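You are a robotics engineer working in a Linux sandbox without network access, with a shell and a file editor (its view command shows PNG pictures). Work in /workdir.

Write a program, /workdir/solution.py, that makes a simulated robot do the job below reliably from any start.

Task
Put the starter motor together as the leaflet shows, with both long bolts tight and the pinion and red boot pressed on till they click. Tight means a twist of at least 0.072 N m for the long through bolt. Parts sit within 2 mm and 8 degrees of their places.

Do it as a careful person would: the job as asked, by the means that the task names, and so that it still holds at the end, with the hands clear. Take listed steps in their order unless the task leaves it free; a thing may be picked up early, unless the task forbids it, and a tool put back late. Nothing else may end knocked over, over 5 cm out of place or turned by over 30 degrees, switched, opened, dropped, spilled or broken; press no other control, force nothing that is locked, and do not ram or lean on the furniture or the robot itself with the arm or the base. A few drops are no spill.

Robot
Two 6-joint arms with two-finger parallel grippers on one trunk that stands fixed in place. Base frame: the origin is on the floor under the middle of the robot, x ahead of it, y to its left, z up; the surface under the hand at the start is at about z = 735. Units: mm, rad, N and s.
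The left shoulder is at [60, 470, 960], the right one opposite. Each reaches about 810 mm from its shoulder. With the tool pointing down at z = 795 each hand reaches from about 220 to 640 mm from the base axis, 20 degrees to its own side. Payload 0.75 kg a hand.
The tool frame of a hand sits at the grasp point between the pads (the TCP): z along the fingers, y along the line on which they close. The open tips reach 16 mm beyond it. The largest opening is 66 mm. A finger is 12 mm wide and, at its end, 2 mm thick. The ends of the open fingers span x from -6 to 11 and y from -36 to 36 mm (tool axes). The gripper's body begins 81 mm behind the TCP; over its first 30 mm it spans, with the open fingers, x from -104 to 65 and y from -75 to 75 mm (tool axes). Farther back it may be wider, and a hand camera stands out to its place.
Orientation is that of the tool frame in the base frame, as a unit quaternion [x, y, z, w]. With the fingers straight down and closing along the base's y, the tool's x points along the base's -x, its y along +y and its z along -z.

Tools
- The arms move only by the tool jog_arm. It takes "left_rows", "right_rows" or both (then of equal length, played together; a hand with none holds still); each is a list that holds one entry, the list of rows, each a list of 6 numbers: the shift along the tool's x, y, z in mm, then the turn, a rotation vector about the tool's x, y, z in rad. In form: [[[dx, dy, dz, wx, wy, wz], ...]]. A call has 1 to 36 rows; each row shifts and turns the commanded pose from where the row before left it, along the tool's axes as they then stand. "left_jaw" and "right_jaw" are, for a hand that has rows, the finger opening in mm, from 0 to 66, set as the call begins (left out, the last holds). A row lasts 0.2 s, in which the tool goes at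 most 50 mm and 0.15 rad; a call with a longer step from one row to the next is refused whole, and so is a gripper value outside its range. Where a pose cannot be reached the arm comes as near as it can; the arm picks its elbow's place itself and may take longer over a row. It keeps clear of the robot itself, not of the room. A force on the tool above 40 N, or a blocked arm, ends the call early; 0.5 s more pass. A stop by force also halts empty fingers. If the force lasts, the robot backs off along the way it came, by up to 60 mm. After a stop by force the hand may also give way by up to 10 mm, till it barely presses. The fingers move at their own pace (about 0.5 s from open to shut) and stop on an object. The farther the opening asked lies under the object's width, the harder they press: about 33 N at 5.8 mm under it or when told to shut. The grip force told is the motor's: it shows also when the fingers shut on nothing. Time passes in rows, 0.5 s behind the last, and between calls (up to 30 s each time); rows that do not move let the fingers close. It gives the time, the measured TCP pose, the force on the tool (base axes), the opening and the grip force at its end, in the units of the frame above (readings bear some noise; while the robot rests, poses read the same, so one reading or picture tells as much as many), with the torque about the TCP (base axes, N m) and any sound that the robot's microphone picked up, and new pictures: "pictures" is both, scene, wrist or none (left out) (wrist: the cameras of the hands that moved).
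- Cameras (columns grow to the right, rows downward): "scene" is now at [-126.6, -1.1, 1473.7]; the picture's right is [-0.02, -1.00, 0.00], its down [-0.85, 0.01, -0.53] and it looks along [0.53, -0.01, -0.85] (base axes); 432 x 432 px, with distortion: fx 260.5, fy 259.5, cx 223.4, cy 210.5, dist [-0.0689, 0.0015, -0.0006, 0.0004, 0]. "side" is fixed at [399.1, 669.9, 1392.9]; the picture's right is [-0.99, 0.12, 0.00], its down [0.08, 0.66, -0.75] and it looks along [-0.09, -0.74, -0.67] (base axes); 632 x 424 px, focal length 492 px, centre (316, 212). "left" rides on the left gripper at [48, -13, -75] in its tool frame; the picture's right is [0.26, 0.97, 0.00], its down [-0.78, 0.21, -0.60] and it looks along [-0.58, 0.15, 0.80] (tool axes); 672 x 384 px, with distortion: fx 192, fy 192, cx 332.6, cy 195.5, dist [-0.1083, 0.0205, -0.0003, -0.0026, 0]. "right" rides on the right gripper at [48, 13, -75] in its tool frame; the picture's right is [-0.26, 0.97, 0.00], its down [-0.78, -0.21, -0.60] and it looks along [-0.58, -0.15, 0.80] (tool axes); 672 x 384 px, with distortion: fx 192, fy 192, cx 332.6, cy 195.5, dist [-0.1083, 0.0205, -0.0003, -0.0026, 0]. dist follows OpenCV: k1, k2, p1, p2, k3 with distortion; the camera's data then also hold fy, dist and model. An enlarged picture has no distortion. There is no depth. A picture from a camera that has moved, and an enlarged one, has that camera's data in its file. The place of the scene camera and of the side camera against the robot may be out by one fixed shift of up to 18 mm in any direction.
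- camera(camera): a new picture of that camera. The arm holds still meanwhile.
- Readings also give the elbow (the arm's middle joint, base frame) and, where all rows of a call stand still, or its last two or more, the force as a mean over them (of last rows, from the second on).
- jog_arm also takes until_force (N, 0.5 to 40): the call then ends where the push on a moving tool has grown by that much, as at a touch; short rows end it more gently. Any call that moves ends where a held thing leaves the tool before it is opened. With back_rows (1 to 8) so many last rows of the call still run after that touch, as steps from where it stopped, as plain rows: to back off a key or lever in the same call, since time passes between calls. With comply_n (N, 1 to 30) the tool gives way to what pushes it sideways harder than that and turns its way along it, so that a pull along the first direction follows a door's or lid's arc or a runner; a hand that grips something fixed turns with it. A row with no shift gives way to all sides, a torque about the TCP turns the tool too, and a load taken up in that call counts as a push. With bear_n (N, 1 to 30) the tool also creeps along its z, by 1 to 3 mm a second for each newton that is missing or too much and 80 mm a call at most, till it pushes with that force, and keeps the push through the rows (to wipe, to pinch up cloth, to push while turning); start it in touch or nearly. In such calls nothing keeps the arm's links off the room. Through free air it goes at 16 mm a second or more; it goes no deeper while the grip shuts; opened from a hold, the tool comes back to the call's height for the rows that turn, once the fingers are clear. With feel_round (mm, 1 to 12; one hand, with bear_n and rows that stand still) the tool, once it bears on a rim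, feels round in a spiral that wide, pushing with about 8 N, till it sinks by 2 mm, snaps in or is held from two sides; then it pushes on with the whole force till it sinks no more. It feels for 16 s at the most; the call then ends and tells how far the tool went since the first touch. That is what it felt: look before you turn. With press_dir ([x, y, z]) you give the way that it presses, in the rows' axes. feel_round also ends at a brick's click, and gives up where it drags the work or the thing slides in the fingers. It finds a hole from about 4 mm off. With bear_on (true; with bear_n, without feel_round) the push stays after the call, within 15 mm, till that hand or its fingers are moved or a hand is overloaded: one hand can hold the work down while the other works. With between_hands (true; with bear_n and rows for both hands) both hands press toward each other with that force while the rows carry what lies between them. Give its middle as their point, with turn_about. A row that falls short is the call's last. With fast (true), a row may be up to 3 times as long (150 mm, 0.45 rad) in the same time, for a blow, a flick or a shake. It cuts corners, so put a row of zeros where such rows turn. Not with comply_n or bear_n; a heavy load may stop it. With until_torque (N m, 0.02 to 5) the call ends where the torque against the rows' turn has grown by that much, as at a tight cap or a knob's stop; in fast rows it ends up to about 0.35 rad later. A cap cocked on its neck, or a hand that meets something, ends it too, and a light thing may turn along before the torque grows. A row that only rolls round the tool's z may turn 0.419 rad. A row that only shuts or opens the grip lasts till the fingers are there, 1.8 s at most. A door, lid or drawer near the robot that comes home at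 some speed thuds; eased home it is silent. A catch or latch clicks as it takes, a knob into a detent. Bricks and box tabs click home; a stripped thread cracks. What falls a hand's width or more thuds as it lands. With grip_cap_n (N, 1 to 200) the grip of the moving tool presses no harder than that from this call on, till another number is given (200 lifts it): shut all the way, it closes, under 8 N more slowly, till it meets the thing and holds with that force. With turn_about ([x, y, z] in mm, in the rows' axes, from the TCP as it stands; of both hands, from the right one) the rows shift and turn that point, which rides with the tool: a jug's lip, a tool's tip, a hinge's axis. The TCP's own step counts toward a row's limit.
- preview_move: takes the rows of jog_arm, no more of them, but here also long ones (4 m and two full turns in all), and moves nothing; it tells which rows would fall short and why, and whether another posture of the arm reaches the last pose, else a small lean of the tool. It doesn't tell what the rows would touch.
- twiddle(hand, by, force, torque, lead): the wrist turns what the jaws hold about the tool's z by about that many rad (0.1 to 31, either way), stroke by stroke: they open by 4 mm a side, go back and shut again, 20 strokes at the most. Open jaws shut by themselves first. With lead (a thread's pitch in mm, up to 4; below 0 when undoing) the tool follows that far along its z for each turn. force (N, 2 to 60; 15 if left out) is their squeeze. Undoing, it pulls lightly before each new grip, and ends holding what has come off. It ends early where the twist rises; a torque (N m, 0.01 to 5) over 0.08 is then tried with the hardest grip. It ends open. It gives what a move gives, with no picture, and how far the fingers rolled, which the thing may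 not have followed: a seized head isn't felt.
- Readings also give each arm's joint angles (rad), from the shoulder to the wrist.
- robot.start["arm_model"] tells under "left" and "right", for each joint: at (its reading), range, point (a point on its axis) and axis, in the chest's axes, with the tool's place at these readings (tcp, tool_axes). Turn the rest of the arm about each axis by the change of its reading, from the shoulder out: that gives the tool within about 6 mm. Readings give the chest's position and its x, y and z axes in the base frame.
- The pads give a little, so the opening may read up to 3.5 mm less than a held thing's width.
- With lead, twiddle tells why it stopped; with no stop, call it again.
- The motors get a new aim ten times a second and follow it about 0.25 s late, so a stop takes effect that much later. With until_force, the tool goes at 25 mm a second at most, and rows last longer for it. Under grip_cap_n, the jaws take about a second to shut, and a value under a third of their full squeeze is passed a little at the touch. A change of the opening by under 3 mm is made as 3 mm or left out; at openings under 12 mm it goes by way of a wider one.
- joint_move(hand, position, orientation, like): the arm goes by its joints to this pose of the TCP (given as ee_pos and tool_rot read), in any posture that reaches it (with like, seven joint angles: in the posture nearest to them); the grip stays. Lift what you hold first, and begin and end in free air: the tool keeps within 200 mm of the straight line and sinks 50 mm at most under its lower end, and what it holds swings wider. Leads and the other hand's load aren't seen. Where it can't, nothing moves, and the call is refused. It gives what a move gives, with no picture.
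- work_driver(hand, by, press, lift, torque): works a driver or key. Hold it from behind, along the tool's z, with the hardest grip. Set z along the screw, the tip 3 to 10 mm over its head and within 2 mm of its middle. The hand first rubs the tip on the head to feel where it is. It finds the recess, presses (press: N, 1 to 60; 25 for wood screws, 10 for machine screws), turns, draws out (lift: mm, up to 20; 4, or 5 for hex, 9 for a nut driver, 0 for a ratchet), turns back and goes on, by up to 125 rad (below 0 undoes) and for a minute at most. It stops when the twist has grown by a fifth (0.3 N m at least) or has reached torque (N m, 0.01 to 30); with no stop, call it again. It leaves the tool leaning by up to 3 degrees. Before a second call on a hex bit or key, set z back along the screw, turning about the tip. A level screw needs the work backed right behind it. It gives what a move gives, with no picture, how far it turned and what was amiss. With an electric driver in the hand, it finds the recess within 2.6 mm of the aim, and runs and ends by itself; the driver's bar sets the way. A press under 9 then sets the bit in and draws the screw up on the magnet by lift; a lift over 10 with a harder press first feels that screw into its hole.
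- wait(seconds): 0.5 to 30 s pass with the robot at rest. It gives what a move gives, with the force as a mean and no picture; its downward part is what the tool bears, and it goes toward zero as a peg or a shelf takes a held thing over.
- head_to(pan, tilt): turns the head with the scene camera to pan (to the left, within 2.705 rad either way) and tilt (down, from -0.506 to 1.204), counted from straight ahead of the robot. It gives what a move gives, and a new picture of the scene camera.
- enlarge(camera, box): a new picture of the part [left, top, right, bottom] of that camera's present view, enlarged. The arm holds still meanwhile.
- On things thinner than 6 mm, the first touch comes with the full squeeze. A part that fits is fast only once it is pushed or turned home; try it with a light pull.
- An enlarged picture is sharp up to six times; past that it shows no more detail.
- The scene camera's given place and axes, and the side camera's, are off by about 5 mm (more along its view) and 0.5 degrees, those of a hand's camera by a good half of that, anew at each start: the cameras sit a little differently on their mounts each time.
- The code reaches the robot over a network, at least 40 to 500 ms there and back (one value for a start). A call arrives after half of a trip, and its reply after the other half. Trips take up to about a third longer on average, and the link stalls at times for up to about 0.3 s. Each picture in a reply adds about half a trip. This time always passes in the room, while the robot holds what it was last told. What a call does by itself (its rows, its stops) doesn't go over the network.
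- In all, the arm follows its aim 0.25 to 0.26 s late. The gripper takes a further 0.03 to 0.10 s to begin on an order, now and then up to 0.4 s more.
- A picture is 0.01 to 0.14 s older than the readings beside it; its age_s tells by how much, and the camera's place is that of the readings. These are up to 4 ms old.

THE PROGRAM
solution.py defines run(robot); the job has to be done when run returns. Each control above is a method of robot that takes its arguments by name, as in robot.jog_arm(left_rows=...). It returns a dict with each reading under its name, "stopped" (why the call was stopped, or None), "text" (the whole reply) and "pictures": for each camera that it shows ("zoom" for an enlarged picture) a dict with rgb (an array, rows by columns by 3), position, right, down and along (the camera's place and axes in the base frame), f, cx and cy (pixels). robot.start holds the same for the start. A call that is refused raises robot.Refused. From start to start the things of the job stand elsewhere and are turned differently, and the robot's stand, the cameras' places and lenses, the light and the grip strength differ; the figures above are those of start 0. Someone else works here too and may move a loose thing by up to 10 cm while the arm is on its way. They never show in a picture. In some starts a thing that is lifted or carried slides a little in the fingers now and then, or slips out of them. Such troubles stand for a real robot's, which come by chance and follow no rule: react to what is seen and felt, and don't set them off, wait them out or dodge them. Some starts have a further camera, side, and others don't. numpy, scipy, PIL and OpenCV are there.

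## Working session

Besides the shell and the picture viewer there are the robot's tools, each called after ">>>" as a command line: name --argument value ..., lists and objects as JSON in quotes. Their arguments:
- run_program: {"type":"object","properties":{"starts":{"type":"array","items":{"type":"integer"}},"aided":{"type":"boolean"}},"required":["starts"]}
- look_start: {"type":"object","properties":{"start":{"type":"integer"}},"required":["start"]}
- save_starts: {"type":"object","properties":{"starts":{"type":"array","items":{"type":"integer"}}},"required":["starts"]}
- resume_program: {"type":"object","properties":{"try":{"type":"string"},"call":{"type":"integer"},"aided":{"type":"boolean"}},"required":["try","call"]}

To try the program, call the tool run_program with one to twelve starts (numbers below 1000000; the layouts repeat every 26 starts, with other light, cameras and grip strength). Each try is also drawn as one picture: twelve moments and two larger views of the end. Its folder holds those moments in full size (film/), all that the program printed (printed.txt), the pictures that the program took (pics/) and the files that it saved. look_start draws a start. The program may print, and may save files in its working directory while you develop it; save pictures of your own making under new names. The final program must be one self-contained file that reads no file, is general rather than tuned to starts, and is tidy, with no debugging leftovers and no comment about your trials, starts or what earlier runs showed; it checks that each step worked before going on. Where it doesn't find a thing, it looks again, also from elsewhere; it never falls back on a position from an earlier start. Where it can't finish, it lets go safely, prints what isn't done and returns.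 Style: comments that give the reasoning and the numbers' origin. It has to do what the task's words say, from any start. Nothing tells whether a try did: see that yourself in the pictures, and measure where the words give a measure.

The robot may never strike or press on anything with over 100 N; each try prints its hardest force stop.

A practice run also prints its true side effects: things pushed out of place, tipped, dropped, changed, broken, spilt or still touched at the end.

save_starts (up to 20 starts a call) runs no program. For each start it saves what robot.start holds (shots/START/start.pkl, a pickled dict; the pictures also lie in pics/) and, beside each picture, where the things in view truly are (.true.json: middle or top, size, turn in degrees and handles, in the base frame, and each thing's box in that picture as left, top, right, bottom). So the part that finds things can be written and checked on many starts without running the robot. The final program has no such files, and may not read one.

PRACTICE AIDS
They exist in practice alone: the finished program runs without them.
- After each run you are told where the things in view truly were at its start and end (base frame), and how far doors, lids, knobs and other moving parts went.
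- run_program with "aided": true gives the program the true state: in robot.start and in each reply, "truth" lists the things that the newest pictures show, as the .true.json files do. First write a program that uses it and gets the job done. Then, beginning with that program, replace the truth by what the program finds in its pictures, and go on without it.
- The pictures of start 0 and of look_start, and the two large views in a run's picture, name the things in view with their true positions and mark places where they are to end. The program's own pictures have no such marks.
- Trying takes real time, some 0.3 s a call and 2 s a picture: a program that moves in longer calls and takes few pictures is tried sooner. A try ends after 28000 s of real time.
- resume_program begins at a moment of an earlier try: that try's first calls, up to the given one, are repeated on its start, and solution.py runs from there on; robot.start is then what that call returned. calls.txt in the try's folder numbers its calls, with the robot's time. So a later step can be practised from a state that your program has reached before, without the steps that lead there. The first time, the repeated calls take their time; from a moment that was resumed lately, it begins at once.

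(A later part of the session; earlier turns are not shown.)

```bash
cd /workdir && cat src/m_fit.py src/z_run.py
```

```text
# ---------------------------------------------------------------------------
# Putting a part into the motor
# ---------------------------------------------------------------------------

# A soft arm that presses down also slides away from its shoulder. So a part comes down a little short
# of its hole and slides in. For each try: by how much short, and how far to the side (mm).
TRIES = [(1.1, 0), (1.1, 0), (0.3, 0), (1.9, 0), (1.1, 0.6), (1.1, -0.6), (0, 0), (1.1, 0), (2.5, 0), (0.7, 0)]
AWKWARD = 24  # a plan that costs more than this is weighed against a detour
ROUND_THE_RING = (((0, 0, 0.8), 57.2, None),)
# The fingertips press on the gear beside the hub, and on the boot's top: their opening, and their
# height over the seat. Before they click, the pinion stands 0.7 mm proud and the boot 1.8 mm.
PRESS_POINTS = {PINION: (13, 10.9), BOOT: (0, 19.8)}
# A push fit takes up to 45 N, and the joints' friction takes up some 7 N more.
# The robot's own force limit ends the last of these pushes.
PUSHES = 14, 21, 27, 32, 36, 46, 52, 58


def askew(kind, seated):
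    """Ways in which a part may sit badly: cocked on one edge, a brush tipped out of its
    box, or a bolt that hangs in the cover with its foot beside the hole."""
    pivot, lift = (Z * 62, 0) if kind is BOLT else (kind.middle, kind.radius)
    tilts = np.array({BOLT: [5], BRUSH: [10, 28, 46]}.get(kind, [8])) * DEG
    return [seated @ pose(pivot + Z * lift * math.sin(tilt), rot(rot(Z * a * DEG) @ X * tilt)) @ pose(-pivot)
            for tilt in tilts for a in range(0, 360, 45)]


class Fitter(Handler):
    def guide(self, step):
        return next(p for p in self.fitted if p.kind is step.guide)

    def course(self, step, height):
        """The pose of a step's part at this height over its seat."""
        guide, seat = nearest_alike(step.guide, self.guide(step).in_motor, np.eye(4)), np.array(step.seat, float)
        # The guide's mouth may lie off its ideal place; armature and cover give way as the part goes down.
        mouth = (*seat[:2], ARMATURE.height if step.guide is ARMATURE else 0)
        off = apply(guide, mouth) - mouth
        share = min(max(height, 0) / step.mouth, 1) if step.guide in (ARMATURE, COVER) else 1
        turn = heading(guide) if step.guide is HOLDER else 0
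        return self.bracket.T @ pose(seat + off * [share, share, 0] + Z * height) @ spin(turn)

    def on_motor(self, T):
        return T is not None and np.linalg.norm((T - self.bracket.T)[:2, 3]) < 52

    def aim(self, T):
        """The tool pose that puts the held part at T, or at what counts as T, with the least turn."""
        return self.hold.tool_for(nearest_alike(self.hold.part.kind, T, self.hold.uncanted))

    def height(self, step):
        return apply(inv(self.bracket.T), self.hold.uncanted[:3, 3])[2] - step.seat[2]

    def wish(self, kind):
        """What a grasp has to allow at the seat of the next part of this kind: the arguments of `Planner.move`."""
        step = [s for s in STEPS if s.kind is kind][sum(p.kind is kind for p in self.fitted)]
        seat = up(step.release) @ self.bracket.T @ pose(step.seat)
        return look_alikes(kind, seat), step.clear + 9, step.most_lean, step.cant

    def shift(self, part, detour):
        note("detour", part.kind, cost=detour.cost, arm=detour.arm.side, lean=detour.grasp.lean)
        self.pick(part, detour)
        self.put_down(detour.target)

    def move_aside(self, part, near):
        """Lay a part down near a place, ready for its own turn. Returns whether there was a way."""
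        self.locate(part)
        detour = Planner(self.room, self.arms, part).detour(near, *self.wish(part.kind))
        if detour:
            self.shift(part, detour)
        return bool(detour)

    def fetch(self, part):
        """Take the part in a grasp that will do for its seat. If need be, it is first
        laid down another way, or a taller neighbour is moved out of the hand's way."""
        for _ in range(5):
            if not self.on_motor(part.T):
                self.locate(part)
            planner, wish = Planner(self.room, self.arms, part), self.wish(part.kind)
            plan = planner.move(part.T, *wish)
            detour = (not plan or plan.cost > AWKWARD) and planner.detour((part.centre + self.bracket.centre) / 2, *wish)
            if plan and not (detour and detour.cost + EXTRA_MOVE < plan.cost):
                note("plan", part.kind, cost=plan.cost, arm=plan.arm.side, lean=plan.grasp.lean)
                return self.pick(part, plan)
            if detour:
                self.shift(part, detour)
                continue
            ways = [(p, (p.centre - part.centre) * [1, 1, 0]) for p in self.room.parts
                    if p.in_motor is None and p.T is not None and p is not part]
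            ways.sort(key=lambda way: np.linalg.norm(way[1]) - way[0].kind.height)
            if not any(self.move_aside(p, p.centre + 150 * unit(way)) for p, way in ways[:2]
                       if np.linalg.norm(way) < 40 + p.kind.height + p.kind.radius):
                break
        raise Trouble(f"there is no way to take hold of the {part.kind.name}")

    def look_again(self, step, height):
        """See both the held part and the place at this height that it has to pass."""
        self.check_hold()
        self.sight_motor(self.hold.arm, self.course(step, height)[:3, 3], self.guide(step))

    def insert(self, step):
        hold, arm = self.hold, self.hold.arm
        self.use(arm)
        hold.cant, above = hold.grasp.cant(step.cant), self.course(step, step.clear + 15)
        self.room.travel(arm, arm.within_reach(hold.tool_for(nearest_alike(step.kind, above, hold.target))), CARRY_MARGIN)
        self.look_again(step, step.mouth)
        T = self.aim(self.course(step, step.release))
        if not np.isfinite(arm.strain(T)) or leeway(self.room, T, arm.width, self.room.cloud()) < -2:
            raise Trouble(f"the {step.kind.name} sits badly in the fingers")
        arm.go(self.aim(self.course(step, step.clear + 4)))
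        if step.cant:
            return self.hover(step)
        outward, level = unit((hold.T[:3, 3] - arm.shoulder) * [1, 1, 0]), step.mouth
        for short, aside in TRIES:
            shift = pose(aside * np.cross(Z, outward) - short * outward)
            arm.go(self.aim(shift @ self.course(step, level + 4.5)))
            self.look_again(step, level)
            arm.settle(self.aim(shift @ self.course(step, level + 3)), hold.in_tool[:3, 3], across=0.5, along=1.3, tries=5)
            note("settled", step.kind, off=gap(shift @ self.course(step, level + 3), hold.T)[:3])
            level = self.lower(step, shift @ self.course(step, level))
            if 1.5 < level < step.inside and step.kind is not BOOT:
                # Caught on a rim, it may have swung in the fingers instead of going down.
                self.check_hold()
                level = self.height(step)
                if angle_between(hold.T[:3, 2], Z) > 8 * DEG:
                    raise Trouble(f"the {step.kind.name} has tipped in the fingers")
            if level < step.inside:
                return
            if step.mouth + 0.6 < level < step.mouth + 4 and np.linalg.norm(hold.felt) < 2:
                hold.lies_lower(level - step.mouth - 0.2)
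                level = self.height(step)
        raise Trouble(f"the {step.kind.name} does not go in")

    def lower(self, step, first):
        """Go down by way of the pose `first`, in short moves that keep the push under 8 N,
        until the part goes no farther. Returns the height reached."""
        arm = self.hold.arm
        way = arm.line(self.aim(first))
        while True:
            height = self.height(step)
            arm.follow(way + arm.line(self.aim(self.course(step, max(height - 6.5, -3))), *way[-1:]), free=False)
            way = []
            note("lower", step.kind, h=self.height(step), off=gap(self.course(step, self.height(step)), self.hold.T)[:2], F=arm.force)
            if self.height(step) > height - 0.8 or self.height(step) < 1:
                return self.height(step)
            if step.kind is BOLT and 14 < self.height(step) < step.mouth - 5:
                # It is through the cover's ear, and its foot has still to find the bracket's.
                arm.go(self.aim(self.course(step, 8)))
                self.look_again(step, 0)
                arm.settle(self.aim(self.course(step, 6)), self.hold.in_tool[:3, 3], across=0.8, along=2.5, tries=4)

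    def hover(self, step):
        """A finger inside the ring cannot pass the spigot: the ring is let go just above it."""
        hold, arm = self.hold, self.hold.arm
        for height in (step.mouth + 30, step.mouth + 7):
            arm.go(self.aim(self.course(step, height)))
            self.look_again(step, step.mouth)
        spigot = apply(self.bracket.T, BRACKET.cloud)
        for height in np.arange(step.mouth + 0.5, step.mouth + 7, 0.5):
            T = self.aim(self.course(step, height))
            if self.room.clearance(T, fingers(arm.width), spigot) > 1.5:
                break
        arm.settle(T, apply(hold.in_tool, hold.grasp.point), across=0.4, along=0.7, tries=10)
        note("settled", step.kind, off=gap(self.course(step, height), hold.uncanted)[:3], h=height)

    def centre_ring(self, step, ring):
        """A ring that hangs on the spigot lies off centre, and by 3 mm off its outer side dips below the
        flange. One finger scoops that side up and in; then both close round the ring to just its width."""
        seat, cloud = self.course(step, 0), self.room.cloud([ring])
        off = (ring.centre - seat[:3, 3]) * [1, 1, 0]
        way, beyond = unit(off), np.clip(np.linalg.norm(off) - 2, 0, 4)
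        across = np.cross(Z, way)

        def scoop(T):
            """T, shifted toward the ring and tipped about its far fingertip."""
            far_tip = T[:3, 3] + TIP * T[:3, 2] - 33 * way
            return pose(far_tip + beyond * way, rot(across * beyond / 66)) @ pose(-far_tip) @ T

        choices = [(arm.strain(seat @ g.T) + 25 * ((seat @ g.T)[:3, 1] @ across) ** 2 + g.lean / 5, arm, g)
                   for g in grasps(RING, ROUND_THE_RING) if g.lean <= 36 for arm in self.arms]
        for cost, arm, grasp in sorted(choices, key=lambda choice: choice[0]):
            T = seat @ grasp.T
            if np.isfinite(cost) and all(leeway(self.room, up(1) @ P, 66, cloud) >= 0 for P in (T, scoop(T))):
                break
        else:
            raise Trouble("there is no way to get at the seal ring")
        self.use(arm)
        self.room.travel(arm, up(100) @ T, jaw=66)
        for height in (20, 9):
            self.sight_motor(arm, ring.centre)
            T = self.course(step, 0) @ grasp.T
            arm.go(up(height) @ scoop(T))
        if beyond > 0.5:
            arm.settle(scoop(T), Z * TIP, across=0.7, along=0.6, tries=8)
            arm.go(pose(Z * 0.5 - 2.5 * way) @ T, pace=2, free=False)
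        arm.settle(T, Z * TIP, across=0.6, along=0.5, tries=8)
        note("centre", RING, off=gap(T, arm.tool), lean=grasp.lean, cost=cost, ring=off)
        for opening in (grasp.width, 66):
            # The robot ends the call when the ring drops away from the fingers.
            with contextlib.suppress(Stopped):
                arm.set_jaw(opening)
        self.room.lift_clear(arm)

    def touch_top(self, step, part):
        """Set an arm's fingertips on a part that has to be pressed, and return the arm."""
        opening, level = PRESS_POINTS[step.kind]
        cloud, top = self.room.cloud([part]), pose(self.course(step, level)[:3, 3])
        # The hand leans a little, so that it is the tips' lower corner that bears, 1 mm off the axis.
        leans = [(tilt, pose(axes=hand_axes(yaw * DEG, tilt * DEG)) @ pose((-TIP_MIDDLE - 4 * np.sign(tilt), 0, -TIP)))
                 for yaw in range(0, 360, 15) for tilt in range(-37, 40, 5) if abs(tilt) > 2]
        choices = [(arm.strain(top @ T) + (tilt / 8) ** 2, arm, T) for tilt, T in leans for arm in self.arms]
        for cost, arm, T in sorted(choices, key=lambda choice: choice[0]):
            if np.isfinite(cost) and leeway(self.room, up(-2) @ top @ T, opening, cloud) > 1:
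                break
        else:
            raise Trouble(f"there is no way to get at the {step.kind.name}")
        note("plan", step.kind, cost=cost, arm=arm.side, lean=math.acos(-T[2, 2]) / DEG)
        self.use(arm)
        self.room.travel(arm, up(14) @ top @ T, margin=12, jaw=opening)
        for height in (6, 2):
            self.sight_motor(arm, top[:3, 3], self.guide(step))
            top = pose(self.course(step, level)[:3, 3])
            arm.go(up(height) @ top @ T)
        arm.settle(up(2) @ top @ T, Z * TIP, across=0.6, along=1, tries=8)
        for _ in range(4):
            height = arm.tool[2, 3]
            arm.go(up(height - 4 - (top @ T)[2, 3]) @ top @ T, free=False)
            note("touch", step.kind, off=gap(top @ T, arm.tool), F=arm.force)
            if arm.tool[2, 3] > height - 1:
                break
        return arm

    @property
    def clicks(self):
        return sum(arm.clicks for arm in self.arms)

    def press_home(self, step, part, clicks):
        """Press harder and harder until more than so many clicks have been heard."""
        if self.clicks == clicks:
            arm = self.touch_top(step, part)
            for push in PUSHES:
                with contextlib.suppress(Stopped):
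                    arm.bear(push, 6)
                note("press", step.kind, push=push, F=arm.force, z=arm.tool[2, 3])
                if self.clicks > clicks:
                    break
            arm.bear(0)
            self.room.lift_clear(arm)
        if self.clicks == clicks:
            raise Trouble(f"the {step.kind.name} does not click")
        if not self.inspect(step, part):
            raise Trouble(f"the {step.kind.name} is not in its place")

    def inspect(self, step, part):
        """Whether a part has gone home; a second look, from elsewhere, has the last word.
        If it has not, it keeps the pose in which it is seen, or None."""
        kind, left = step.kind, part.T
        for yaw in (0, 60):
            part.T = nearest_alike(kind, self.course(step, 0), left)
            top = apply(part.T, Z * kind.height)
            near = [arm for arm in self.arms if not yaw and kind is not BOLT and np.linalg.norm(arm.tool[:3, 3] - top) < 70]
            arm = near[0] if near else self.look_at(top, 45, yaw, apply(part.T, Z * 4) if kind is BOLT else None)
            self.sight_motor(arm, part.centre)
            part.T = seated = nearest_alike(kind, self.course(step, 0), left)
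            view, others = arm.look(self.frame(part, seated, 9)), self.surroundings(part)
            # If its guide holds it sideways, its place in the picture tells its height.
            home = fit_edges(kind.solids, seated, [view], [0.4, 0.4, 2, 0.015, 0.015, 0.05], others, 8)
            guesses = [left] + askew(kind, seated) + [up(h) @ seated for h in (0, step.inside, step.mouth)]
            free = match(kind.solids, guesses, view, 4 + 0.3 * kind.radius, [3, 3, 2, 0.06, 0.06, 0.06], others, 4, 5.5)
            off, free_off = gap(seated, home.T), gap(seated, free.T)
            note("inspect", kind, view, home, off=off, free=free_off, free_share=free.share)
            elsewhere = np.abs(free_off[:3]).max() > 2 or np.linalg.norm(free_off[3:]) > 5 * DEG
            astray = off[2] > (3.5 if kind in PRESS_POINTS else 1.8) or math.hypot(*off[:2]) > 2.3
            if home.share > SEEN - 0.03 and not astray and not (elsewhere and free.share > home.share + 0.08):
                found = inv(self.bracket.T) @ home.T
                part.T, part.in_motor = home.T, pose([*found[:2, 3], step.seat[2]]) @ spin(heading(found))
                return True
        # Once round the armature, the ring can be nowhere else.
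        part.T = free.T if free.share > SEEN - 0.08 * (kind is RING) else None
        return False


def run(robot):
    job = Job(robot)
    tasks = list(job.tasks())
    for index, (_, action) in enumerate(tasks):
        try:
            action()
        except (Trouble, robot.Refused) as trouble:
            print(f"Stopped, since {trouble}. Not done: {', '.join(what for what, _ in tasks[index:])}.")
            break
    else:
        print("The starter motor is put together.")
    job.stand_back()
```

```bash
cd /workdir && cat /tmp/q2.py; echo ------; cat /tmp/q.py; echo -----; cat dev/tr.py; echo ----; cat dev/helpers.py; cat dev/t7.py
```

```text
exec(open('/tmp/q.py').read().split("best=[]")[0])
best=[]
for w in (.64,.68,.72):
    for zc in (71.6,71.8,71.9,72.0,72.1):
        for zt in (73.9,74,74.1):
            P,D=lines([((w,w,zc),(2.79,w,zt))]); best.append((np.mean([score(v,T@spin(t),P,D) for v,T,t in V[::2]]).round(3),w,zc,zt))
print(sorted(best)[-4:]); _,w,zc,zt=sorted(best)[-1]
P,D=lines([((w,w,zc),(2.79,w,zt))])
a=np.arange(32)*2*np.pi/32; RP=np.vstack([np.c_[r*np.cos(a),r*np.sin(a),74+0*a] for r in (2.86,3.63)]); RD=np.vstack([np.c_[-np.sin(a),np.cos(a),0*a]]*2)
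res=[]
for (k,e,_),(v,T,t) in zip(H,V):
    out=[]
    for mode in range(3):
        S=[]
        for ang in np.arange(0,90,1.5)*DEG:
            TT=T@spin(ang)
            if mode==0: S.append(score(v,TT,P,D))
            elif mode==1:
                px,nm=edge_pixels(v,TT,P,D); S.append(best_shift(v,px,nm,2,1,1.0)[1])
            else:
                px,nm=edge_pixels(v,TT,np.vstack([P,RP]),np.vstack([D,RD])); S.append(best_shift(v,px,nm,16,1,1.0)[1])
        out.append(wrap(np.argmax(S)*1.5-t/DEG,90))
    res.append(out+[wrap(e['angle']-t/DEG,90),e['share']])
res=np.array(res)
for m in range(4): print(m,'bad',(np.abs(res[:,m])>10).sum(),'of',len(res),'sd of good %.1f mean %.1f'%(res[np.abs(res[:,m])<=10,m].std(),res[np.abs(res[:,m])<=10,m].mean()))
print([(H[i][0],H[i][1]['n'],res[i].round(2).tolist()) for i in np.nonzero(np.abs(res[:,:3]).max(1)>10)[0]])
------
exec(open('/workdir/dev/ca.py').read().split("if __name__=='__main__':\n    H=")[0])
H=pickle.load(open('/tmp/heads.pkl','rb')); V=[(view_of(e),e['T'],t*DEG) for k,e,t in H]
def lines(segs,n=10):
    P=[];D=[]
    for a,b in segs:
        a,b=np.array(a,float),np.array(b,float)
        for m in (1,-1):
            for k in range(4):
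                R=rot(Z*k*90*DEG)@np.diag([1,m,1]); s=(np.arange(n)+.5)/n
                P.append((a+np.outer(s,b-a))@R.T); D.append(np.tile(unit(R@(b-a)),(n,1)))
    return np.vstack(P),np.vstack(D)
def score(v,T,P,D,blur=1.0):
    px,nm=edge_pixels(v,T,P,D); return saturate(v.strength(px[:,None],nm,blur)).mean()
best=[]
for w in (.55,.62,.7,.78):
    for zc in (72.0,72.2,72.4,72.6,72.8):
        for zt in (73.8,74,74.2):
            P,D=lines([((w,w,zc),(2.79,w,zt))]); best.append((np.mean([score(v,T@spin(t),P,D) for v,T,t in V[::2]]),w,zc,zt))
print(sorted(best)[-5:])
w=sorted(best)[-1][1]; best=[]
for zf in (71.2,71.4,71.6,71.8,72,72.2):
    for r1 in (1.2,1.5,1.8,2.1):
        P,D=lines([((w,w,zf),(r1,w,zf))],5); P2,D2=lines([((r1,w,zf),(2.79,w,74))])
        best.append((np.mean([score(v,T@spin(t),P,D) for v,T,t in V[::2]]).round(3),np.mean([score(v,T@spin(t),P2,D2) for v,T,t in V[::2]]).round(3),zf,r1))
print(sorted(best)[-4:]); print(sorted(best,key=lambda b:b[1])[-4:])
-----
"""tr.py RUN START a-b [kinds]: calls and truth"""
exec(open('/workdir/dev/rd.py').read().split("if __name__")[0])
d=pickle.load(open(glob.glob('/workdir/runs/%03d_start%s/log.pkl'%(int(sys.argv[1]),sys.argv[2]))[0],'rb'))
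a,b=map(int,sys.argv[3].split('-')); kinds=sys.argv[4].split(',') if len(sys.argv)>4 else []
side=sys.argv[5] if len(sys.argv)>5 else 'right'
for e in d['log']:
    if not a<=e['n']<=b: continue
    if e['tag']=='call':
        r=e['reply']; print(e['n'],e['name'],'%.1fs'%r['clock'],r[side+'_ee_pos'],'F',r[side+'_contact_force'],'w',r[side+'_grip_width'],r.get('stopped') or '')
    if e['tag']=='truth': print(e['n'],'   truth',[(t[0],t[1],t[2],t[3]) for t in e['things'] if t[0] in kinds])
----


# ---- dev helpers
import pickle, time, traceback, copy
np.set_printoptions(precision=2,suppress=True,linewidth=170)
LOG=[]
def slim(r): return {k:v for k,v in r.items() if k not in('pictures','text','truth')}
def pack(pic): return {**pic,'rgb':cv2.imencode('.png',pic['rgb'])[1]}
def save(robot,name='log.pkl',**kw):
    pickle.dump(dict(start=dict(robot.start),log=LOG,**kw),open(name,'wb'))
KINDS={'bracket':BRACKET,'bearing':BEARING,'holder':HOLDER,'brush':BRUSH,'armature':ARMATURE,'ring':RING,'housing':HOUSING,'shim':SHIM,'cover':COVER,'bolt':BOLT,'pinion':PINION,'boot':BOOT}
def truth_parts(truth):
    out=[]
    for t in truth:
        k=KINDS.get(t['name'].split()[-1])
        if k:
            p=Part(k); p.T=pose(t['centre'])@spin((t['yaw']+90)*DEG)@pose(-k.middle); p.truth=t
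            if k is BRACKET: p.T=pose([*t['centre'][:2],745])@spin((t['yaw']+90)*DEG)
            out.append(p)
    return out
def odd(t): return [l for l in t.split('\n') if not l.startswith(('left','right','clock','chest','head','stops so far'))]
ROBOT=[None]; EVENTS=[]
class Recorder:
    def __init__(s,robot): s._r=robot; s.start=robot.start; s.Refused=robot.Refused; s.n=0; s.clock=0; s.limit=1800; ROBOT[0]=s
    def __getattr__(s,name):
        f=getattr(s._r,name)
        def call(**k):
            if s.n>s.limit: raise RuntimeError('call limit')
            r=f(**k); s.n+=1; s.clock=r.get('clock',s.clock)
            if name not in('enlarge','camera','head_to'):
                kk={a:b for a,b in k.items() if 'rows' not in a}
                LOG.append(dict(tag='call',name=name,n=s.n,args=kk,text=r['text'] if name!='jog_arm' or r['stopped'] or 'bear_n' in k or odd(r['text']) else None,reply=slim(r)))
            else:
                s.pic=list(r['pictures'].values())[0]
                try:
                    tr=r.get('truth') or []; tr=tr['things'] if isinstance(tr,dict) else tr
                    if tr: LOG.append(dict(tag='truth',n=s.n,things=[(t['name'].split()[-1],t.get('centre'),t.get('yaw'),t.get('tilt')) for t in tr if t['name'].split()[-1] in KINDS]))
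                except Exception: pass
                if k.get('camera')=='scene': LOG.append(dict(tag='tile',n=s.n,pic=pack(s.pic)))
            return r
        return call
def note(what,kind=None,view=None,fit=None,**kw):
    r=ROBOT[0]; e=dict(tag='note',what=what,kind=kind and kind.name,n=r.n,t=r.clock,**kw)
    if 'solids' in e: e['solids']=[(p.kind.name,p.in_motor) for p in JOB[0].fitted]
    if view is not None:
        if not hasattr(view,'packed'): view.packed=dict(rgb=cv2.imencode('.jpg',view.rgb,[cv2.IMWRITE_JPEG_QUALITY,97,cv2.IMWRITE_JPEG_SAMPLING_FACTOR,cv2.IMWRITE_JPEG_SAMPLING_FACTOR_444])[1],f=view.f[0],fy=view.f[1],cx=view.centre[0],cy=view.centre[1],dist=view.dist)
        e.update(pic=view.packed,cam=view.T,tool=view.tool,w=getattr(view,'width_',None),hand=np.array([h.corners for h in view.near[0][0]][0]))
        j=JOB[0]; e['world']=[(p.kind.name,p.T) for p in j.room.parts if p.T is not None]; e['board']=j.room.board
        e['held']=j.hold and (j.hold.part.kind.name,j.hold.T)
    if fit is not None: e.update(T=fit.T,share=fit.share,length=fit.length)
    if view is None and JOB[0]: e['state']=dump_state(JOB[0])
    LOG.append(e)
JOB=[None]

def dump_state(j):
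    A=[dict(errors=a.errors.copy(),mount=a.mount,drift=a.drift.copy(),aim=a.aim,aim_known=a.aim_known,q=a.q,clicks=a.clicks,read=a.read,width=a.width,force=a.force) for a in j.arms]
    h=j.hold
    return dict(arms=A,parts=[{k:(list(v) if isinstance(v,list) else copy.deepcopy(v)) for k,v in vars(p).items() if k not in('kind','mishaps')} for p in j.room.parts],board=j.room.board,walls=[w.corners for w in j.room.walls[1:]],clutter=j.room.clutter,home=j.home,
        scene=j.scene and (j.scene.T,j.scene.f,j.scene.centre,j.scene.dist,j.scene.rgb.shape),
        hold=h and dict(arm=j.arms.index(h.arm),part=j.room.parts.index(h.part),grasp=tuple(h.grasp),rest={k:v for k,v in vars(h).items() if k not in('arm','part','grasp')}))
def resume_job(robot,run,call):
    """robot: the live one; returns (Recorder, Job) in the state logged at that call"""
    d=pickle.load(open('/workdir/runs/%s/log.pkl'%run,'rb')); now=robot.start
    robot=Recorder(robot); robot.start=d['start']; robot.n=call; job=JOB[0]=Job(robot)
    S=[e['state'] for e in d['log'] if 'state' in e and e['n']==call]
    if not S:
        for a in job.arms: a.take(now); a.lose_aim()
        return robot,job
    S=S[-1]
    for a,s in zip(job.arms,S['arms']): vars(a).update(s)
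    for p,s in zip(job.room.parts,S['parts']): vars(p).update(s)
    job.room.board=S['board']; job.room.walls+= [Hull(c,False) for c in S['walls']]; job.room.clutter=S['clutter']; job.home=S.get('home')
    T,f,c,dist,shape=S['scene']; job.scene=View(dict(rgb=np.zeros(shape,np.uint8),f=f[0],fy=f[1],cx=c[0],cy=c[1],dist=dist),T)
    if S['hold']:
        h=S['hold']; H=job.arms[h['arm']].hold=Hold.__new__(Hold); vars(H).update(h['rest'],arm=job.arms[h['arm']],part=job.room.parts[h['part']],grasp=Grasp(*h['grasp']))
    return robot,job
def go_on(robot,job,first=0):
    try:
        for i,(what,action) in list(enumerate(job.tasks()))[first:]:
            note('begin',None,task=i); action(); save(robot)
        note('end'); print('DONE')
    except Trouble as e: print('GAVE UP',what,e)
    except Exception as e: print(traceback.format_exc()[-500:])
    try: job.stand_back()
    except Exception as e: print(traceback.format_exc()[-300:])
    save(robot); print('cpu %.0f'%time.process_time())
def run(robot):
    robot=Recorder(robot); job=JOB[0]=Job(robot); go_on(robot,job)
```

```bash
cd /workdir && python3 dev/tr.py 61 34 630-720 bracket,bolt left | cut -c1-230; cat dev/rd.py | head -50
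```

```text
630    truth [('bracket', [407.0, 12.0, 756.0], -103.0, 0), ('bolt', [413.0, 46.0, 792.0], -64.0, 0), ('bolt', [398.0, -20.0, 788.0], -37.0, 0)]
631    truth [('bracket', [407.0, 12.0, 756.0], -103.0, 0), ('bolt', [413.0, 46.0, 792.0], -64.0, 0), ('bolt', [398.0, -20.0, 788.0], -37.0, 0)]
632 jog_arm 1100.4s [415.6, 48.3, 834.8] F [0.7, -2.1, 0.2] w 16.0 
633 jog_arm 1101.3s [415.4, 48.4, 834.9] F [-0.3, -0.1, -0.5] w 7.8 
634 jog_arm 1102.3s [415.5, 48.8, 834.9] F [3.9, -4.0, 14.6] w 7.8 
635 jog_arm 1106.5s [415.3, 48.6, 834.4] F [3.7, -4.0, 12.1] w 7.8 
636 jog_arm 1107.5s [415.1, 48.3, 834.4] F [-0.2, 0.5, -0.1] w 7.8 
637 jog_arm 1108.8s [415.5, 48.4, 834.4] F [2.0, -3.1, 0.3] w 15.7 
638 jog_arm 1112.0s [415.3, 47.8, 834.7] F [3.2, -3.5, 0.2] w 15.7 
639    truth [('bracket', [406.0, 13.0, 756.0], -104.0, 0), ('bolt', [413.0, 46.0, 792.0], -4.0, 0), ('bolt', [396.0, -20.0, 788.0], -39.0, 0)]
640 jog_arm 1115.1s [416.0, 48.7, 835.0] F [-0.9, 0.9, -0.8] w 15.7 
641 jog_arm 1116.5s [416.1, 48.5, 834.9] F [0.4, -0.1, -0.5] w 15.7 
642 jog_arm 1117.9s [415.6, 48.4, 834.8] F [2.6, -2.5, -1.2] w 15.7 
643 jog_arm 1118.9s [415.6, 48.4, 834.8] F [-0.3, 0.4, 0.3] w 7.8 
644 jog_arm 1119.9s [415.8, 48.6, 834.8] F [0.9, -0.9, 12.0] w 7.8 
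645 jog_arm 1124.1s [415.6, 48.6, 834.4] F [1.8, -2.0, 11.4] w 7.6 
646 jog_arm 1125.1s [414.9, 49.1, 834.5] F [-1.0, 0.4, -4.4] w 7.6 
647 jog_arm 1126.0s [415.3, 48.2, 834.3] F [4.0, -5.1, 3.1] w 15.7 
648 jog_arm 1129.2s [415.9, 48.6, 835.3] F [1.6, -2.3, 0.6] w 15.7 
649    truth [('bracket', [405.0, 14.0, 756.0], -106.0, 0), ('bolt', [412.0, 47.0, 791.0], 56.0, 0), ('bolt', [394.0, -19.0, 788.0], -40.0, 0)]
650 jog_arm 1132.2s [415.4, 49.8, 834.5] F [-2.0, 3.2, -1.3] w 15.7 
651 jog_arm 1133.2s [415.2, 49.8, 834.7] F [-2.6, 1.9, 0.0] w 7.8 
652 jog_arm 1134.2s [415.4, 50.2, 834.6] F [0.8, -1.5, 12.8] w 7.8 
653 jog_arm 1138.4s [413.8, 50.7, 834.5] F [-4.5, 4.6, 9.7] w 7.8 
654 jog_arm 1139.4s [413.3, 50.6, 835.2] F [-4.7, 4.2, 0.1] w 7.8 
655 jog_arm 1140.7s [413.9, 50.8, 835.8] F [0.0, 0.8, -0.1] w 15.7 
656 jog_arm 1144.1s [414.0, 50.0, 835.6] F [0.9, -1.5, -0.1] w 15.7 
657    truth [('bracket', [391.0, 22.0, 756.0], -131.0, 0), ('bolt', [411.0, 49.0, 791.0], 116.0, 0), ('bolt', [367.0, -2.0, 788.0], -66.0, 0)]
658    truth [('bracket', [391.0, 22.0, 756.0], -131.0, 0), ('bolt', [411.0, 49.0, 791.0], 116.0, 0), ('bolt', [367.0, -2.0, 788.0], -66.0, 0)]
659    truth [('bracket', [391.0, 22.0, 756.0], -131.0, 0), ('bolt', [411.0, 49.0, 791.0], 116.0, 0), ('bolt', [367.0, -2.0, 788.0], -66.0, 0)]
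660 jog_arm 1150.5s [414.7, 50.6, 834.3] F [3.1, -3.6, 2.7] w 16.0 
661 jog_arm 1152.0s [414.5, 50.7, 834.4] F [0.2, -0.8, 1.4] w 15.7 
662 jog_arm 1153.0s [414.0, 51.2, 834.5] F [1.1, -1.0, 0.1] w 7.8 
663 jog_arm 1154.0s [414.3, 51.4, 834.6] F [-0.7, 1.2, 9.8] w 7.8 
664 jog_arm 1158.1s [414.1, 51.4, 834.5] F [2.6, -3.5, 13.1] w 7.8 
665 jog_arm 1159.1s [414.0, 51.2, 834.3] F [2.7, -4.1, 5.8] w 7.8 
666 jog_arm 1160.1s [414.3, 50.4, 834.5] F [4.1, -4.8, 4.3] w 16.0 
667 jog_arm 1163.3s [410.2, 48.2, 835.4] F [-1.9, -1.2, 0.6] w 15.4 
668    truth [('bracket', [400.0, 16.0, 757.0], -142.0, 0), ('bolt', [425.0, 39.0, 790.0], 166.0, 0), ('bolt', [372.0, -3.0, 788.0], -76.0, 0)]
669    truth [('bracket', [400.0, 16.0, 756.0], -142.0, 0), ('bolt', [425.0, 39.0, 790.0], 166.0, 0), ('bolt', [372.0, -3.0, 788.0], -76.0, 0)]
670    truth [('bracket', [400.0, 16.0, 756.0], -142.0, 0), ('bolt', [425.0, 39.0, 790.0], 166.0, 0), ('bolt', [372.0, -3.0, 788.0], -76.0, 0)]
671 jog_arm 1170.4s [427.4, 40.8, 837.1] F [-1.6, 0.6, -0.1] w 15.7 
672 jog_arm 1171.8s [428.4, 41.7, 834.4] F [-1.2, 0.4, 1.0] w 15.7 
673 jog_arm 1173.2s [429.2, 40.8, 834.4] F [-1.7, 1.4, -1.2] w 15.7 
674 jog_arm 1174.6s [428.6, 41.2, 834.3] F [2.5, -2.9, 4.9] w 15.7 
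675 jog_arm 1175.6s [429.0, 40.5, 837.0] F [-0.8, -0.4, 0.7] w 0.0 
676 jog_arm 1176.8s [428.9, 40.3, 837.0] F [0.5, -0.6, -0.4] w 16.0 
677 jog_arm 1178.1s [428.2, 41.3, 836.4] F [0.7, -0.4, 0.4] w 16.0 
678    truth [('bracket', [411.0, 12.0, 756.0], -154.0, 0), ('bolt', [441.0, 29.0, 790.0], 153.0, 0), ('bolt', [380.0, 0.0, 788.0], -89.0, 0)]
679    truth [('bracket', [411.0, 12.0, 756.0], -154.0, 0), ('bolt', [441.0, 29.0, 790.0], 153.0, 0), ('bolt', [380.0, 0.0, 788.0], -89.0, 0)]
680    truth [('bracket', [411.0, 12.0, 756.0], -154.0, 0), ('bolt', [441.0, 29.0, 790.0], 153.0, 0), ('bolt', [380.0, 0.0, 788.0], -89.0, 0)]
681 jog_arm 1185.4s [444.4, 31.0, 836.0] F [-0.5, 0.4, -0.7] w 16.0 
682 jog_arm 1186.8s [444.1, 30.9, 834.2] F [3.6, -4.4, 5.1] w 16.2 
683 jog_arm 1188.2s [444.5, 30.2, 837.7] F [-5.1, 6.0, -2.2] w 16.2 
684 jog_arm 1189.6s [444.7, 29.6, 837.1] F [-4.2, 6.0, -0.8] w 16.2 
685 jog_arm 1191.0s [444.1, 30.0, 836.3] F [0.0, 0.9, 0.2] w 16.0 
686 jog_arm 1192.4s [443.7, 29.4, 837.4] F [-4.9, 7.0, -1.0] w 16.0 
687 jog_arm 1193.8s [443.7, 29.8, 834.4] F [-1.8, 2.2, 1.3] w 16.0 
688 jog_arm 1194.8s [444.1, 30.2, 834.3] F [4.0, -5.2, 4.6] w 0.0 
689 jog_arm 1195.8s [444.4, 29.8, 834.7] F [-2.3, 1.9, -0.9] w 16.0 
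690 jog_arm 1197.1s [443.9, 29.9, 837.3] F [-0.8, 1.3, -0.3] w 16.0 
691    truth [('bracket', [418.0, 7.0, 756.0], -167.0, 0), ('bolt', [451.0, 17.0, 790.0], 141.0, 0), ('bolt', [385.0, 1.0, 788.0], -101.0, 0)]
692    truth [('bracket', [418.0, 7.0, 756.0], -167.0, 0), ('bolt', [451.0, 17.0, 790.0], 141.0, 0), ('bolt', [385.0, 1.0, 788.0], -101.0, 0)]
693    truth [('bracket', [418.0, 7.0, 756.0], -167.0, 0), ('bolt', [451.0, 17.0, 790.0], 141.0, 0), ('bolt', [385.0, 1.0, 788.0], -101.0, 0)]
694 jog_arm 1204.3s [444.2, 29.4, 838.7] F [-3.2, 4.1, -0.4] w 24.1 
695 jog_arm 1206.3s [444.6, 28.4, 859.6] F [3.4, -4.0, 0.5] w 24.1 
696 jog_arm 1214.2s [451.0, 20.1, 868.0] F [-0.8, 0.0, 2.1] w 16.0 
697 jog_arm 1215.0s [451.1, 19.5, 869.8] F [3.2, -3.6, 1.2] w 16.0 
698    truth [('bracket', [418.0, 7.0, 756.0], -167.0, 0), ('bolt', [451.0, 17.0, 790.0], 141.0, 0), ('bolt', [385.0, 1.0, 788.0], -101.0, 0)]
699 jog_arm 1218.7s [452.0, 18.8, 848.7] F [-3.1, 2.8, -0.8] w 16.0 
700 jog_arm 1220.1s [452.2, 18.5, 848.3] F [3.9, -4.7, 0.1] w 16.0 
701    truth [('bracket', [418.0, 7.0, 756.0], -167.0, 0), ('bolt', [451.0, 17.0, 790.0], 141.0, 0), ('bolt', [385.0, 1.0, 788.0], -101.0, 0)]
702 jog_arm 1222.0s [451.8, 18.9, 847.1] F [-2.1, 2.3, -1.6] w 16.0 
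703    truth [('bracket', [418.0, 7.0, 756.0], -167.0, 0), ('bolt', [451.0, 17.0, 790.0], 141.0, 0), ('bolt', [385.0, 1.0, 788.0], -101.0, 0)]
704 jog_arm 1223.9s [451.9, 19.3, 847.7] F [0.4, -0.6, -0.2] w 16.0 
705    truth [('bracket', [418.0, 7.0, 756.0], -167.0, 0), ('bolt', [451.0, 17.0, 790.0], 141.0, 0), ('bolt', [385.0, 1.0, 788.0], -101.0, 0)]
706    truth [('bracket', [418.0, 7.0, 756.0], -167.0, 0), ('bolt', [451.0, 17.0, 790.0], 141.0, 0), ('bolt', [385.0, 1.0, 788.0], -101.0, 0)]
707 jog_arm 1228.7s [453.1, 17.8, 841.5] F [-0.2, -1.1, -0.5] w 16.0 
708 jog_arm 1230.5s [452.0, 18.2, 834.3] F [-0.9, 2.0, 0.5] w 16.0 
709 jog_arm 1231.5s [452.0, 18.1, 834.5] F [-6.0, 5.9, 0.3] w 7.8 
710 jog_arm 1232.4s [452.2, 18.5, 834.4] F [0.8, 0.6, 13.6] w 7.8 
711 jog_arm 1236.6s [452.2, 18.6, 834.5] F [-1.1, 1.6, 9.7] w 7.8 
712 jog_arm 1237.6s [451.5, 18.7, 836.2] F [-6.5, 8.2, -6.1] w 7.8 
713 jog_arm 1238.6s [452.5, 18.4, 837.6] F [-1.7, 1.2, 0.2] w 15.7 
714 jog_arm 1241.8s [453.0, 19.3, 835.0] F [4.2, -3.3, 0.0] w 15.7 
715    truth [('bracket', [419.0, 7.0, 756.0], -167.0, 0), ('bolt', [451.0, 17.0, 789.0], -160.0, 0), ('bolt', [385.0, 1.0, 788.0], -101.0, 0)]
716 jog_arm 1245.5s [451.9, 17.7, 837.1] F [-5.0, 4.1, -1.2] w 15.7 
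717 jog_arm 1246.9s [452.4, 17.4, 835.8] F [-3.9, 5.1, 0.0] w 15.7 
718 jog_arm 1248.4s [453.7, 17.4, 838.7] F [1.3, -1.3, 0.0] w 15.7 
719 jog_arm 1249.8s [453.1, 18.4, 834.3] F [-0.1, 1.2, 1.8] w 15.7 
720 jog_arm 1250.6s [452.8, 18.3, 834.6] F [-2.4, 2.3, -0.2] w 7.8 
"""rd.py RUN START [kinds|all] [pics]: print the notes of a try"""
exec(open('/workdir/dev/sc.py').read())
NAMES={k.name:k for k in KINDS.values()}
def view_of(e): return View(unpack(e['pic']),e['cam'])
def fmt(v):
    if isinstance(v,np.ndarray):
        if len(v)==6: return '[%s|%s]'%(' '.join('%.1f'%x for x in v[:3]),' '.join('%.1f'%x for x in v[3:]/DEG))
        return '[%s]'%' '.join('%.1f'%x for x in v)
    return '%.2f'%v if isinstance(v,float) else str(v)
SKIP={'state','tag','what','kind','n','t','pic','cam','tool','w','hand','world','board','held','T','solids','length'}
def line(e): return '%d %.0fs %s %s '%(e['n'],e['t'],e['what'],(e['kind'] or '').split()[-1][:5] if e['kind'] else '')+' '.join('%s'%fmt(v) if k in('change','off','miss','share','h') else '%s=%s'%(k,fmt(v)) for k,v in e.items() if k not in SKIP)
def picture(e,k=1,crop=None):
    v=view_of(e); hand=(fingers(2*(abs(e['hand'][0,1])-1.65+1.77)),e['tool'])
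    if 'T' not in e: im=draw(v,[],k)
    else:
        solids=[Placed(s,T) for n,T in e['solids'] for s in NAMES[n].solids] if 'solids' in e else NAMES[e['kind']].solids
        im=draw(v,[(solids,e['T'])],k,others=[hand],crop=crop)
    return label(im,'%d %s %.2f'%(e['n'],e['what'],e.get('share',0)))
if __name__=='__main__':
    d=loads(int(sys.argv[1]))[int(sys.argv[2])] if 0 else pickle.load(open(glob.glob('/workdir/runs/%03d_start%s/log.pkl'%(int(sys.argv[1]),sys.argv[2]))[0],'rb'))
    a,b=(map(int,sys.argv[3].split('-')) if len(sys.argv)>3 else (0,1e9)); whats=sys.argv[4].split(',') if len(sys.argv)>4 else []
    ims=[]; low=[]
    for e in d['log']:
        if not a<=e['n']<=b: continue
        if e['tag']=='note' and e['what']=='lower': low.append('%.1f(%.1f,%.1f)'%(e['h'],*e['off'])); continue
        if e['tag']=='call' and e['text'] or e['tag']=='note':
            if low: print('   lower',*low); low=[]
        if e['tag']=='call' and e['text'] and e['name']!='joint_move': print(e['n'],e['name'],e['args'],[l[:110] for l in e['text'].split('\n') if not l.startswith(('left','right','clock','chest','head','stops so'))])
        if e['tag']=='note':
            print(line(e))
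            if 'pic' in e and (e['what'] in whats or 'all' in whats): ims.append(picture(e))
    if low: print('   lower',*low)
    if ims: sheet(ims[-12:],2 if len(ims)<5 else 3,scale=1 if len(ims)<5 else .72)
```

```bash
cd /workdir && cat src/d_hand.py; sed -n 1,149p src/f_parts.py
```

```text
# ---------------------------------------------------------------------------
# The hand's shape in the tool frame, measured on pictures of it
# ---------------------------------------------------------------------------

TIP = 16.0  # the fingertips' z
TIP_MIDDLE = 3.5  # the x of the middle of their 10 mm edge
# Cross sections of a finger: z, x from and to, y from and to (outward from the tip's inner face).
FINGER_SECTIONS = [(TIP, -1.5, 8.5, -0.12, 1.65), (-4, -8.5, 12.43, 1.84, 10.54), (-26, -17, 17.5, 3.9, 20),
                   (-33, -20, 22, 4.6, 23), (-45, -26, 30, 5.5, 27), (-56, -23, 24, 4, 27), (-78, -21, 21, 3, 26)]
PALM = [box(-25, 23, -77, 77, -110, -77, False),  # the rail that the fingers run on
        box(20, 69, -26, 26, -102, -67, False),  # the camera
        box(-108, -20, -28, 28, -155, -81, False),  # an empty camera mount
        box(-38, 38, -42, 42, -240, -105, False)]  # motors and wrist


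@functools.lru_cache(maxsize=64)
def finger_pair(opening):
    solids = []
    for side in (-1, 1):
        for first, last in ((0, 1), (1, 2), (2, 6)):
            corners = [(x, side * (opening / 2 + y), z) for z, x0, x1, y0, y1 in FINGER_SECTIONS[first:last + 1]
                       for x in (x1, x0) for y in (y0, y1)]
            solids.append(Hull(corners, False))
            if first == 0:
                # The edges near the tip that the hand's camera sees.
                solids[-1].lines = [solids[-1].corners[[a, b]] for a, b in ((0, 2), (0, 1), (2, 6), (1, 5), (0, 4))]
    return solids


def fingers(opening):
    return finger_pair(round(opening, 1))


def hand_axes(yaw, tilt, roll=0.0):
    """Tool axes with the fingers down and the camera looking along yaw; tilt
    leans the fingers toward yaw, roll leans them sideways."""
    return rot(Z * yaw) @ rot(-Y * tilt) @ rot(X * roll) @ np.diag([-1.0, 1.0, -1.0])


# ---------------------------------------------------------------------------
# The parts, measured on enlarged pictures. Each model stands on z = 0 the way
# up that it goes into the motor, whose axis is the bracket's z.
# ---------------------------------------------------------------------------

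ENDS = "ends"


class Kind:
    """solids: the shape. paints: its colours, the most telling first. grips: (point between the
    fingertips, width, direction in which the fingers close: an angle about z, None for any, or
    ENDS for along z). fold: how many turns about z look alike (0: any)."""

    def __init__(self, name, solids, paints, grips=(), fold=0):
        self.name, self.solids, self.paints, self.grips, self.fold = name, solids, paints, grips, fold
        self.cloud = surface(solids)
        self.height = self.cloud[:, 2].max()
        self.radius = np.hypot(self.cloud[:, 0], self.cloud[:, 1]).max()
        self.middle = Z * self.height / 2
        self.outline = self.cloud[ConvexHull(self.cloud).vertices]
        self.size = max(self.radius, self.height / 2)
        self.topples = self.height > self.radius


def standing_poses(kind):
    return [spin(yaw * DEG) for yaw in (np.arange(0, 360 / kind.fold, 14) if kind.fold else [0])]


def rest_poses(kind):
    """The turns in which a kind can rest on a flat top."""
    poses = standing_poses(kind)
    if kind.topples:
        if kind is not HOUSING:  # which is alike at both ends
            poses += [pose(axes=rot(X * math.pi)) @ R for R in poses]
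        poses += [spin(yaw * DEG) @ pose(axes=rot(Y * 90 * DEG)) @ spin(roll * DEG)
                  for yaw in range(0, 360, 18 if kind.size < 30 else 9) for roll in ((0, 90) if kind.fold == 2 else (0,))]
    return poses


def turned(outline, angle):
    return np.array(outline) @ rot(Z * angle)[:2, :2].T


def only_lines(hull, wanted):
    hull.lines, hull.creases = [line for line in hull.lines if wanted(line)], []
    return hull


# Colours against the board's wood, which takes out the light: log of red over green,
# of green over blue, and of brightness; then how far hue and brightness vary with shading.
WOOD, BENCH = (0, 0, -0.1, 0.08, 0.45), (-0.34, -0.43, -0.4, 0.08, 0.45)
PAPER, SILVER, STEEL = (-0.16, -0.27, 0.45, 0.08, 0.25), (-0.16, -0.27, 0.1, 0.06, 0.5), (-0.16, -0.27, -0.5, 0.07, 0.6)
BLACK, BROWN, COPPER = (-0.1, -0.2, -1.3, 0.2, 0.35), (0.2, -0.08, -0.3, 0.07, 0.4), (0.45, 0.1, -0.2, 0.15, 0.5)
RED, ORANGE = (0.75, -0.22, -0.4, 0.2, 0.5), (0.6, -0.03, -0.3, 0.17, 0.5)
BRASS, DARK_BRASS = (0.03, 0.36, -0.1, 0.12, 0.4), (0.3, 0.8, -0.8, 0.25, 0.6)

EAR = 34.0  # from the motor's axis to each bolt, along the bracket's y
STUD = -40.0  # the terminal stud, along the bracket's x
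BOX = 14.7  # the middle of each brush box, along the holder's y

BRACKET = Kind("end bracket", [
    Lathe([(4.4, 0, 0), (30, 0, 0), (30, 10.1), (25.1, 10.1, 0), (25.1, 16.6), (24.2, 17.4), (23.05, 17.4),
           (23.05, 6.8, 0), (13.7, 6.8, 0), (13.7, 12), (11.85, 12), (11.3, 11.3), (11.3, 7.5, 0), (4.95, 7.5),
           (4.4, 6.8)]),
    Lathe([(0, 6.8, 0), (6.95, 6.8), (6.95, 10.1), (3, 10.1, 0), (3, 21.5, 0), (2, 22.5), (0, 22.5, 0)], (STUD, 0)),
    only_lines(prism([(25, -17.9), (44.1, -30), (52, -27.9), (52, 27.9), (44.1, 30), (25, 17.9)], 0, 6.45),
               lambda line: line[:, 0].max() > 26 and line[:, 2].max() > 1),
    box(-48, -26, -8, 8, 0, 6.8, False),
    *(Lathe([(2.4, 0, 0), (6.83, 0, 0), (6.83, 10.5), (4.25, 10.5), (2.4, 8.7)], (0, y)) for y in (-EAR, EAR)),
    *(Lathe([(0, 6.8, 0), (1.97, 6.8, 0), (1.97, 17.2, 0), (1.13, 18.5), (0, 18.5, 0)], (x, 0)) for x in (-18, 18)),
    *(circle(3.27, 6.45, (44.1, y)) for y in (-20, 20))],
    [SILVER], [((0, 0, 12.5), 50.2, None)], fold=1)

BEARING = Kind("bearing", [
    Lathe([(3.97, 0, 0), (10.91, 0), (10.91, 5.95), (10.41, 6.95), (9.27, 6.95), (6.04, 6.95), (4.66, 6.95), (3.97, 6.2)])],
    [RED, SILVER], [((0, 0, 4.1), 22, None)])

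HOLDER = Kind("brush holder", [
    Lathe([(11.43, 0), (22.32, 0), (22.32, 2.17), (11.43, 2.17)]),
    *(circle(2.37, 2.17, (x, 0)) for x in (-18, 18)),
    # Each box has a back, a sill, two sides and two lips.
    *(box(-6.37, 6.37, s * y0, s * y1, z0, z1) for s in (-1, 1)
      for y0, y1, z0, z1 in ((20.07, 21.21, 2.17, 9.06), (9.58, 12.09, 2, 2.22))),
    *(box(k * x0, k * 7.6, s * y0, s * y1, 2.17, 9.06) for s in (-1, 1) for k in (-1, 1)
      for x0, y0, y1 in ((6.37, 9.3, 20.53), (5.23, 8.53, 9.3)))],
    [DARK_BRASS, BROWN],
    [((0, 0, 5.5), 42.4, 90 * DEG), ((0, BOX, 5.5), 15.2, 0), ((0, -BOX, 5.5), 15.2, 0)], fold=2)

BRUSH = Kind("brush", [
    Hull([(x * (5.97 - chamfer), y * (4.88 - chamfer), z) for x in (-1, 1) for y in (-1, 1)
          for chamfer, z in ((1.15, 0), (0, 1.85), (0, 12.2))]),
    Lathe([(0, 12.2, 0), (1.59, 12.2, 0), (1.59, 12.84), (0, 12.84, 0)])],
    [BLACK, STEEL], [((0, 0, 8), 12, 0), ((0, 0, 8), 9.8, 90 * DEG)], fold=2)

ARMATURE = Kind("armature", [
    Lathe([(0, 0, 0), (3, 0, 0), (3.82, 0.85), (3.82, 13.5, 0), (8.15, 14.9), (8.15, 25, 0), (15.1, 27.4, 0),
           (15.1, 30, 0), (17.37, 30), (17.37, 54.5), (15.1, 54.5, 0), (15.1, 57.9), (6, 60.7), (6, 64.2),
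           (3.82, 64.2, 0), (3.82, 87.5), (3.05, 87.5, 0), (3.05, 98.6, 0), (2, 99.8), (0, 99.8, 0)])],
    [COPPER, STEEL], [((0, 0, 41), 35, None)])

RING = Kind("seal ring", [
    Lathe([(26.3, 0, 0), (27.9, 0, 0), (28.59, 0.8), (28.59, 2.1), (27.9, 2.9, 0), (26.3, 2.9, 0), (25.6, 2.1),
           (25.6, 0.8)])],
    # Squeezed from outside it gives and slips out, so it is taken by its wall.
    [ORANGE], [((27.1 * math.cos(a), 27.1 * math.sin(a), 0.9), 3, a) for a in np.arange(0, 360, 20) * DEG])

HOUSING = Kind("housing", [
    Lathe([(25.56, 0, 0), (27.15, 0), (27.15, 56), (25.56, 56), (25.56, 42.4, 0), (20.12, 42.4), (18.77, 40.9, 0),
           (18.77, 15.1, 0), (20.12, 13.6, 0), (25.56, 13.6, 0)])],
    [BLACK], [((0, 0, 40), 54.3, None)])

SHIM = Kind("shim", [Lathe([(4.36, 0, 0), (8.99, 0, 0), (8.99, 1.6), (4.36, 1.6)])],
            [BRASS], [((0, 0, -2.2), 18, None)])

COVER = Kind("nose cover", [
    Lathe([(4.22, 0, 0), (24.1, 0, 0), (24.1, 4.72, 0), (28.44, 4.72), (28.44, 9.25), (12.26, 9.25, 0), (12.26, 21.4),
           (11.66, 22.1), (4.92, 22.1), (4.22, 21.4)]),
    *(Lathe([(2.61, 4.22, 0), (6.91, 4.22), (6.91, 9.9), (3.07, 9.9), (2.61, 9.45)], (0, y)) for y in (-34.15, 34.15))],
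    [SILVER], [((0, 0, 12.5), 24.5, None)], fold=2)

BOLT = Kind("through bolt", [
    Lathe([(0, 0, 0), (1.9, 0, 0), (2.54, 0.6), (2.54, 69.8, 0), (4.47, 69.8), (4.47, 72.84), (3.63, 74), (2.86, 74),
           (0, 71, 0)])],
    [SILVER], [((0, 0, 69), 8.9, None)])

PINION = Kind("pinion", [
    Lathe([(3.24, 0, 0), (8.83, 0, 0), (8.83, 10.17, 0), (5.77, 10.17), (5.77, 13.22), (3.94, 13.22), (3.24, 12.6)]),
    *(only_lines(prism(turned([(8.62, -1.99), (10.92, -1.29), (10.92, 1.29), (8.62, 1.99)], k * 40 * DEG), 0, 10.17),
                 lambda line: np.hypot(line[:, 0], line[:, 1]).max() > 10) for k in range(9))],
    [STEEL], [((0, 0, 4), 21.5, None)], fold=9)

BOOT = Kind("boot", [
    Lathe([(0, 12, 0), (3.36, 12, 0), (3.36, 0.97), (4.51, 0), (7.48, 0), (7.48, 12.72), (6.65, 15, 0), (5.2, 16.8, 0),
           (3.26, 18, 0), (0, 18, 0)])],
    [RED], [((0, 0, 7), 15, None), ((0, 0, 9), 18, ENDS)])

# The parts board, with its top at z = 0: the bolts' block, the armature's stand and the ring's rails.
BOARD_SIZE = 145, 300  # half its depth and width
BOARD = box(-BOARD_SIZE[0], BOARD_SIZE[0], -BOARD_SIZE[1], BOARD_SIZE[1], -10, 0)
FIXTURES = [box(89, 111, -266, -194, 0, 50), box(90, 120, 105, 135, 0, 16),
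            box(-58, -2, 239, 243, 0, 8), box(-58, -2, 267, 271, 0, 8)]
BOARD_THICKNESS = 10.0
# Where the board's rails and holes can hold a part's foot.
RESTS = {BEARING: [(-30, 100, 8)], HOLDER: [(-30, 175, 8)], RING: [(-30, 255, 8)], SHIM: [(-30, -95, 8)],
         ARMATURE: [(105, 120, 4)], BOLT: [(100, -205, 0), (100, -255, 0)]}
# The leaflet is an A3 sheet that leans back by 25 degrees; the middle of its foot is the origin.
LEAFLET = Hull([(x, y, z) for x, z in ((-1, 0), (193, 0), (115, 270)) for y in (-215, 215)], False)
```

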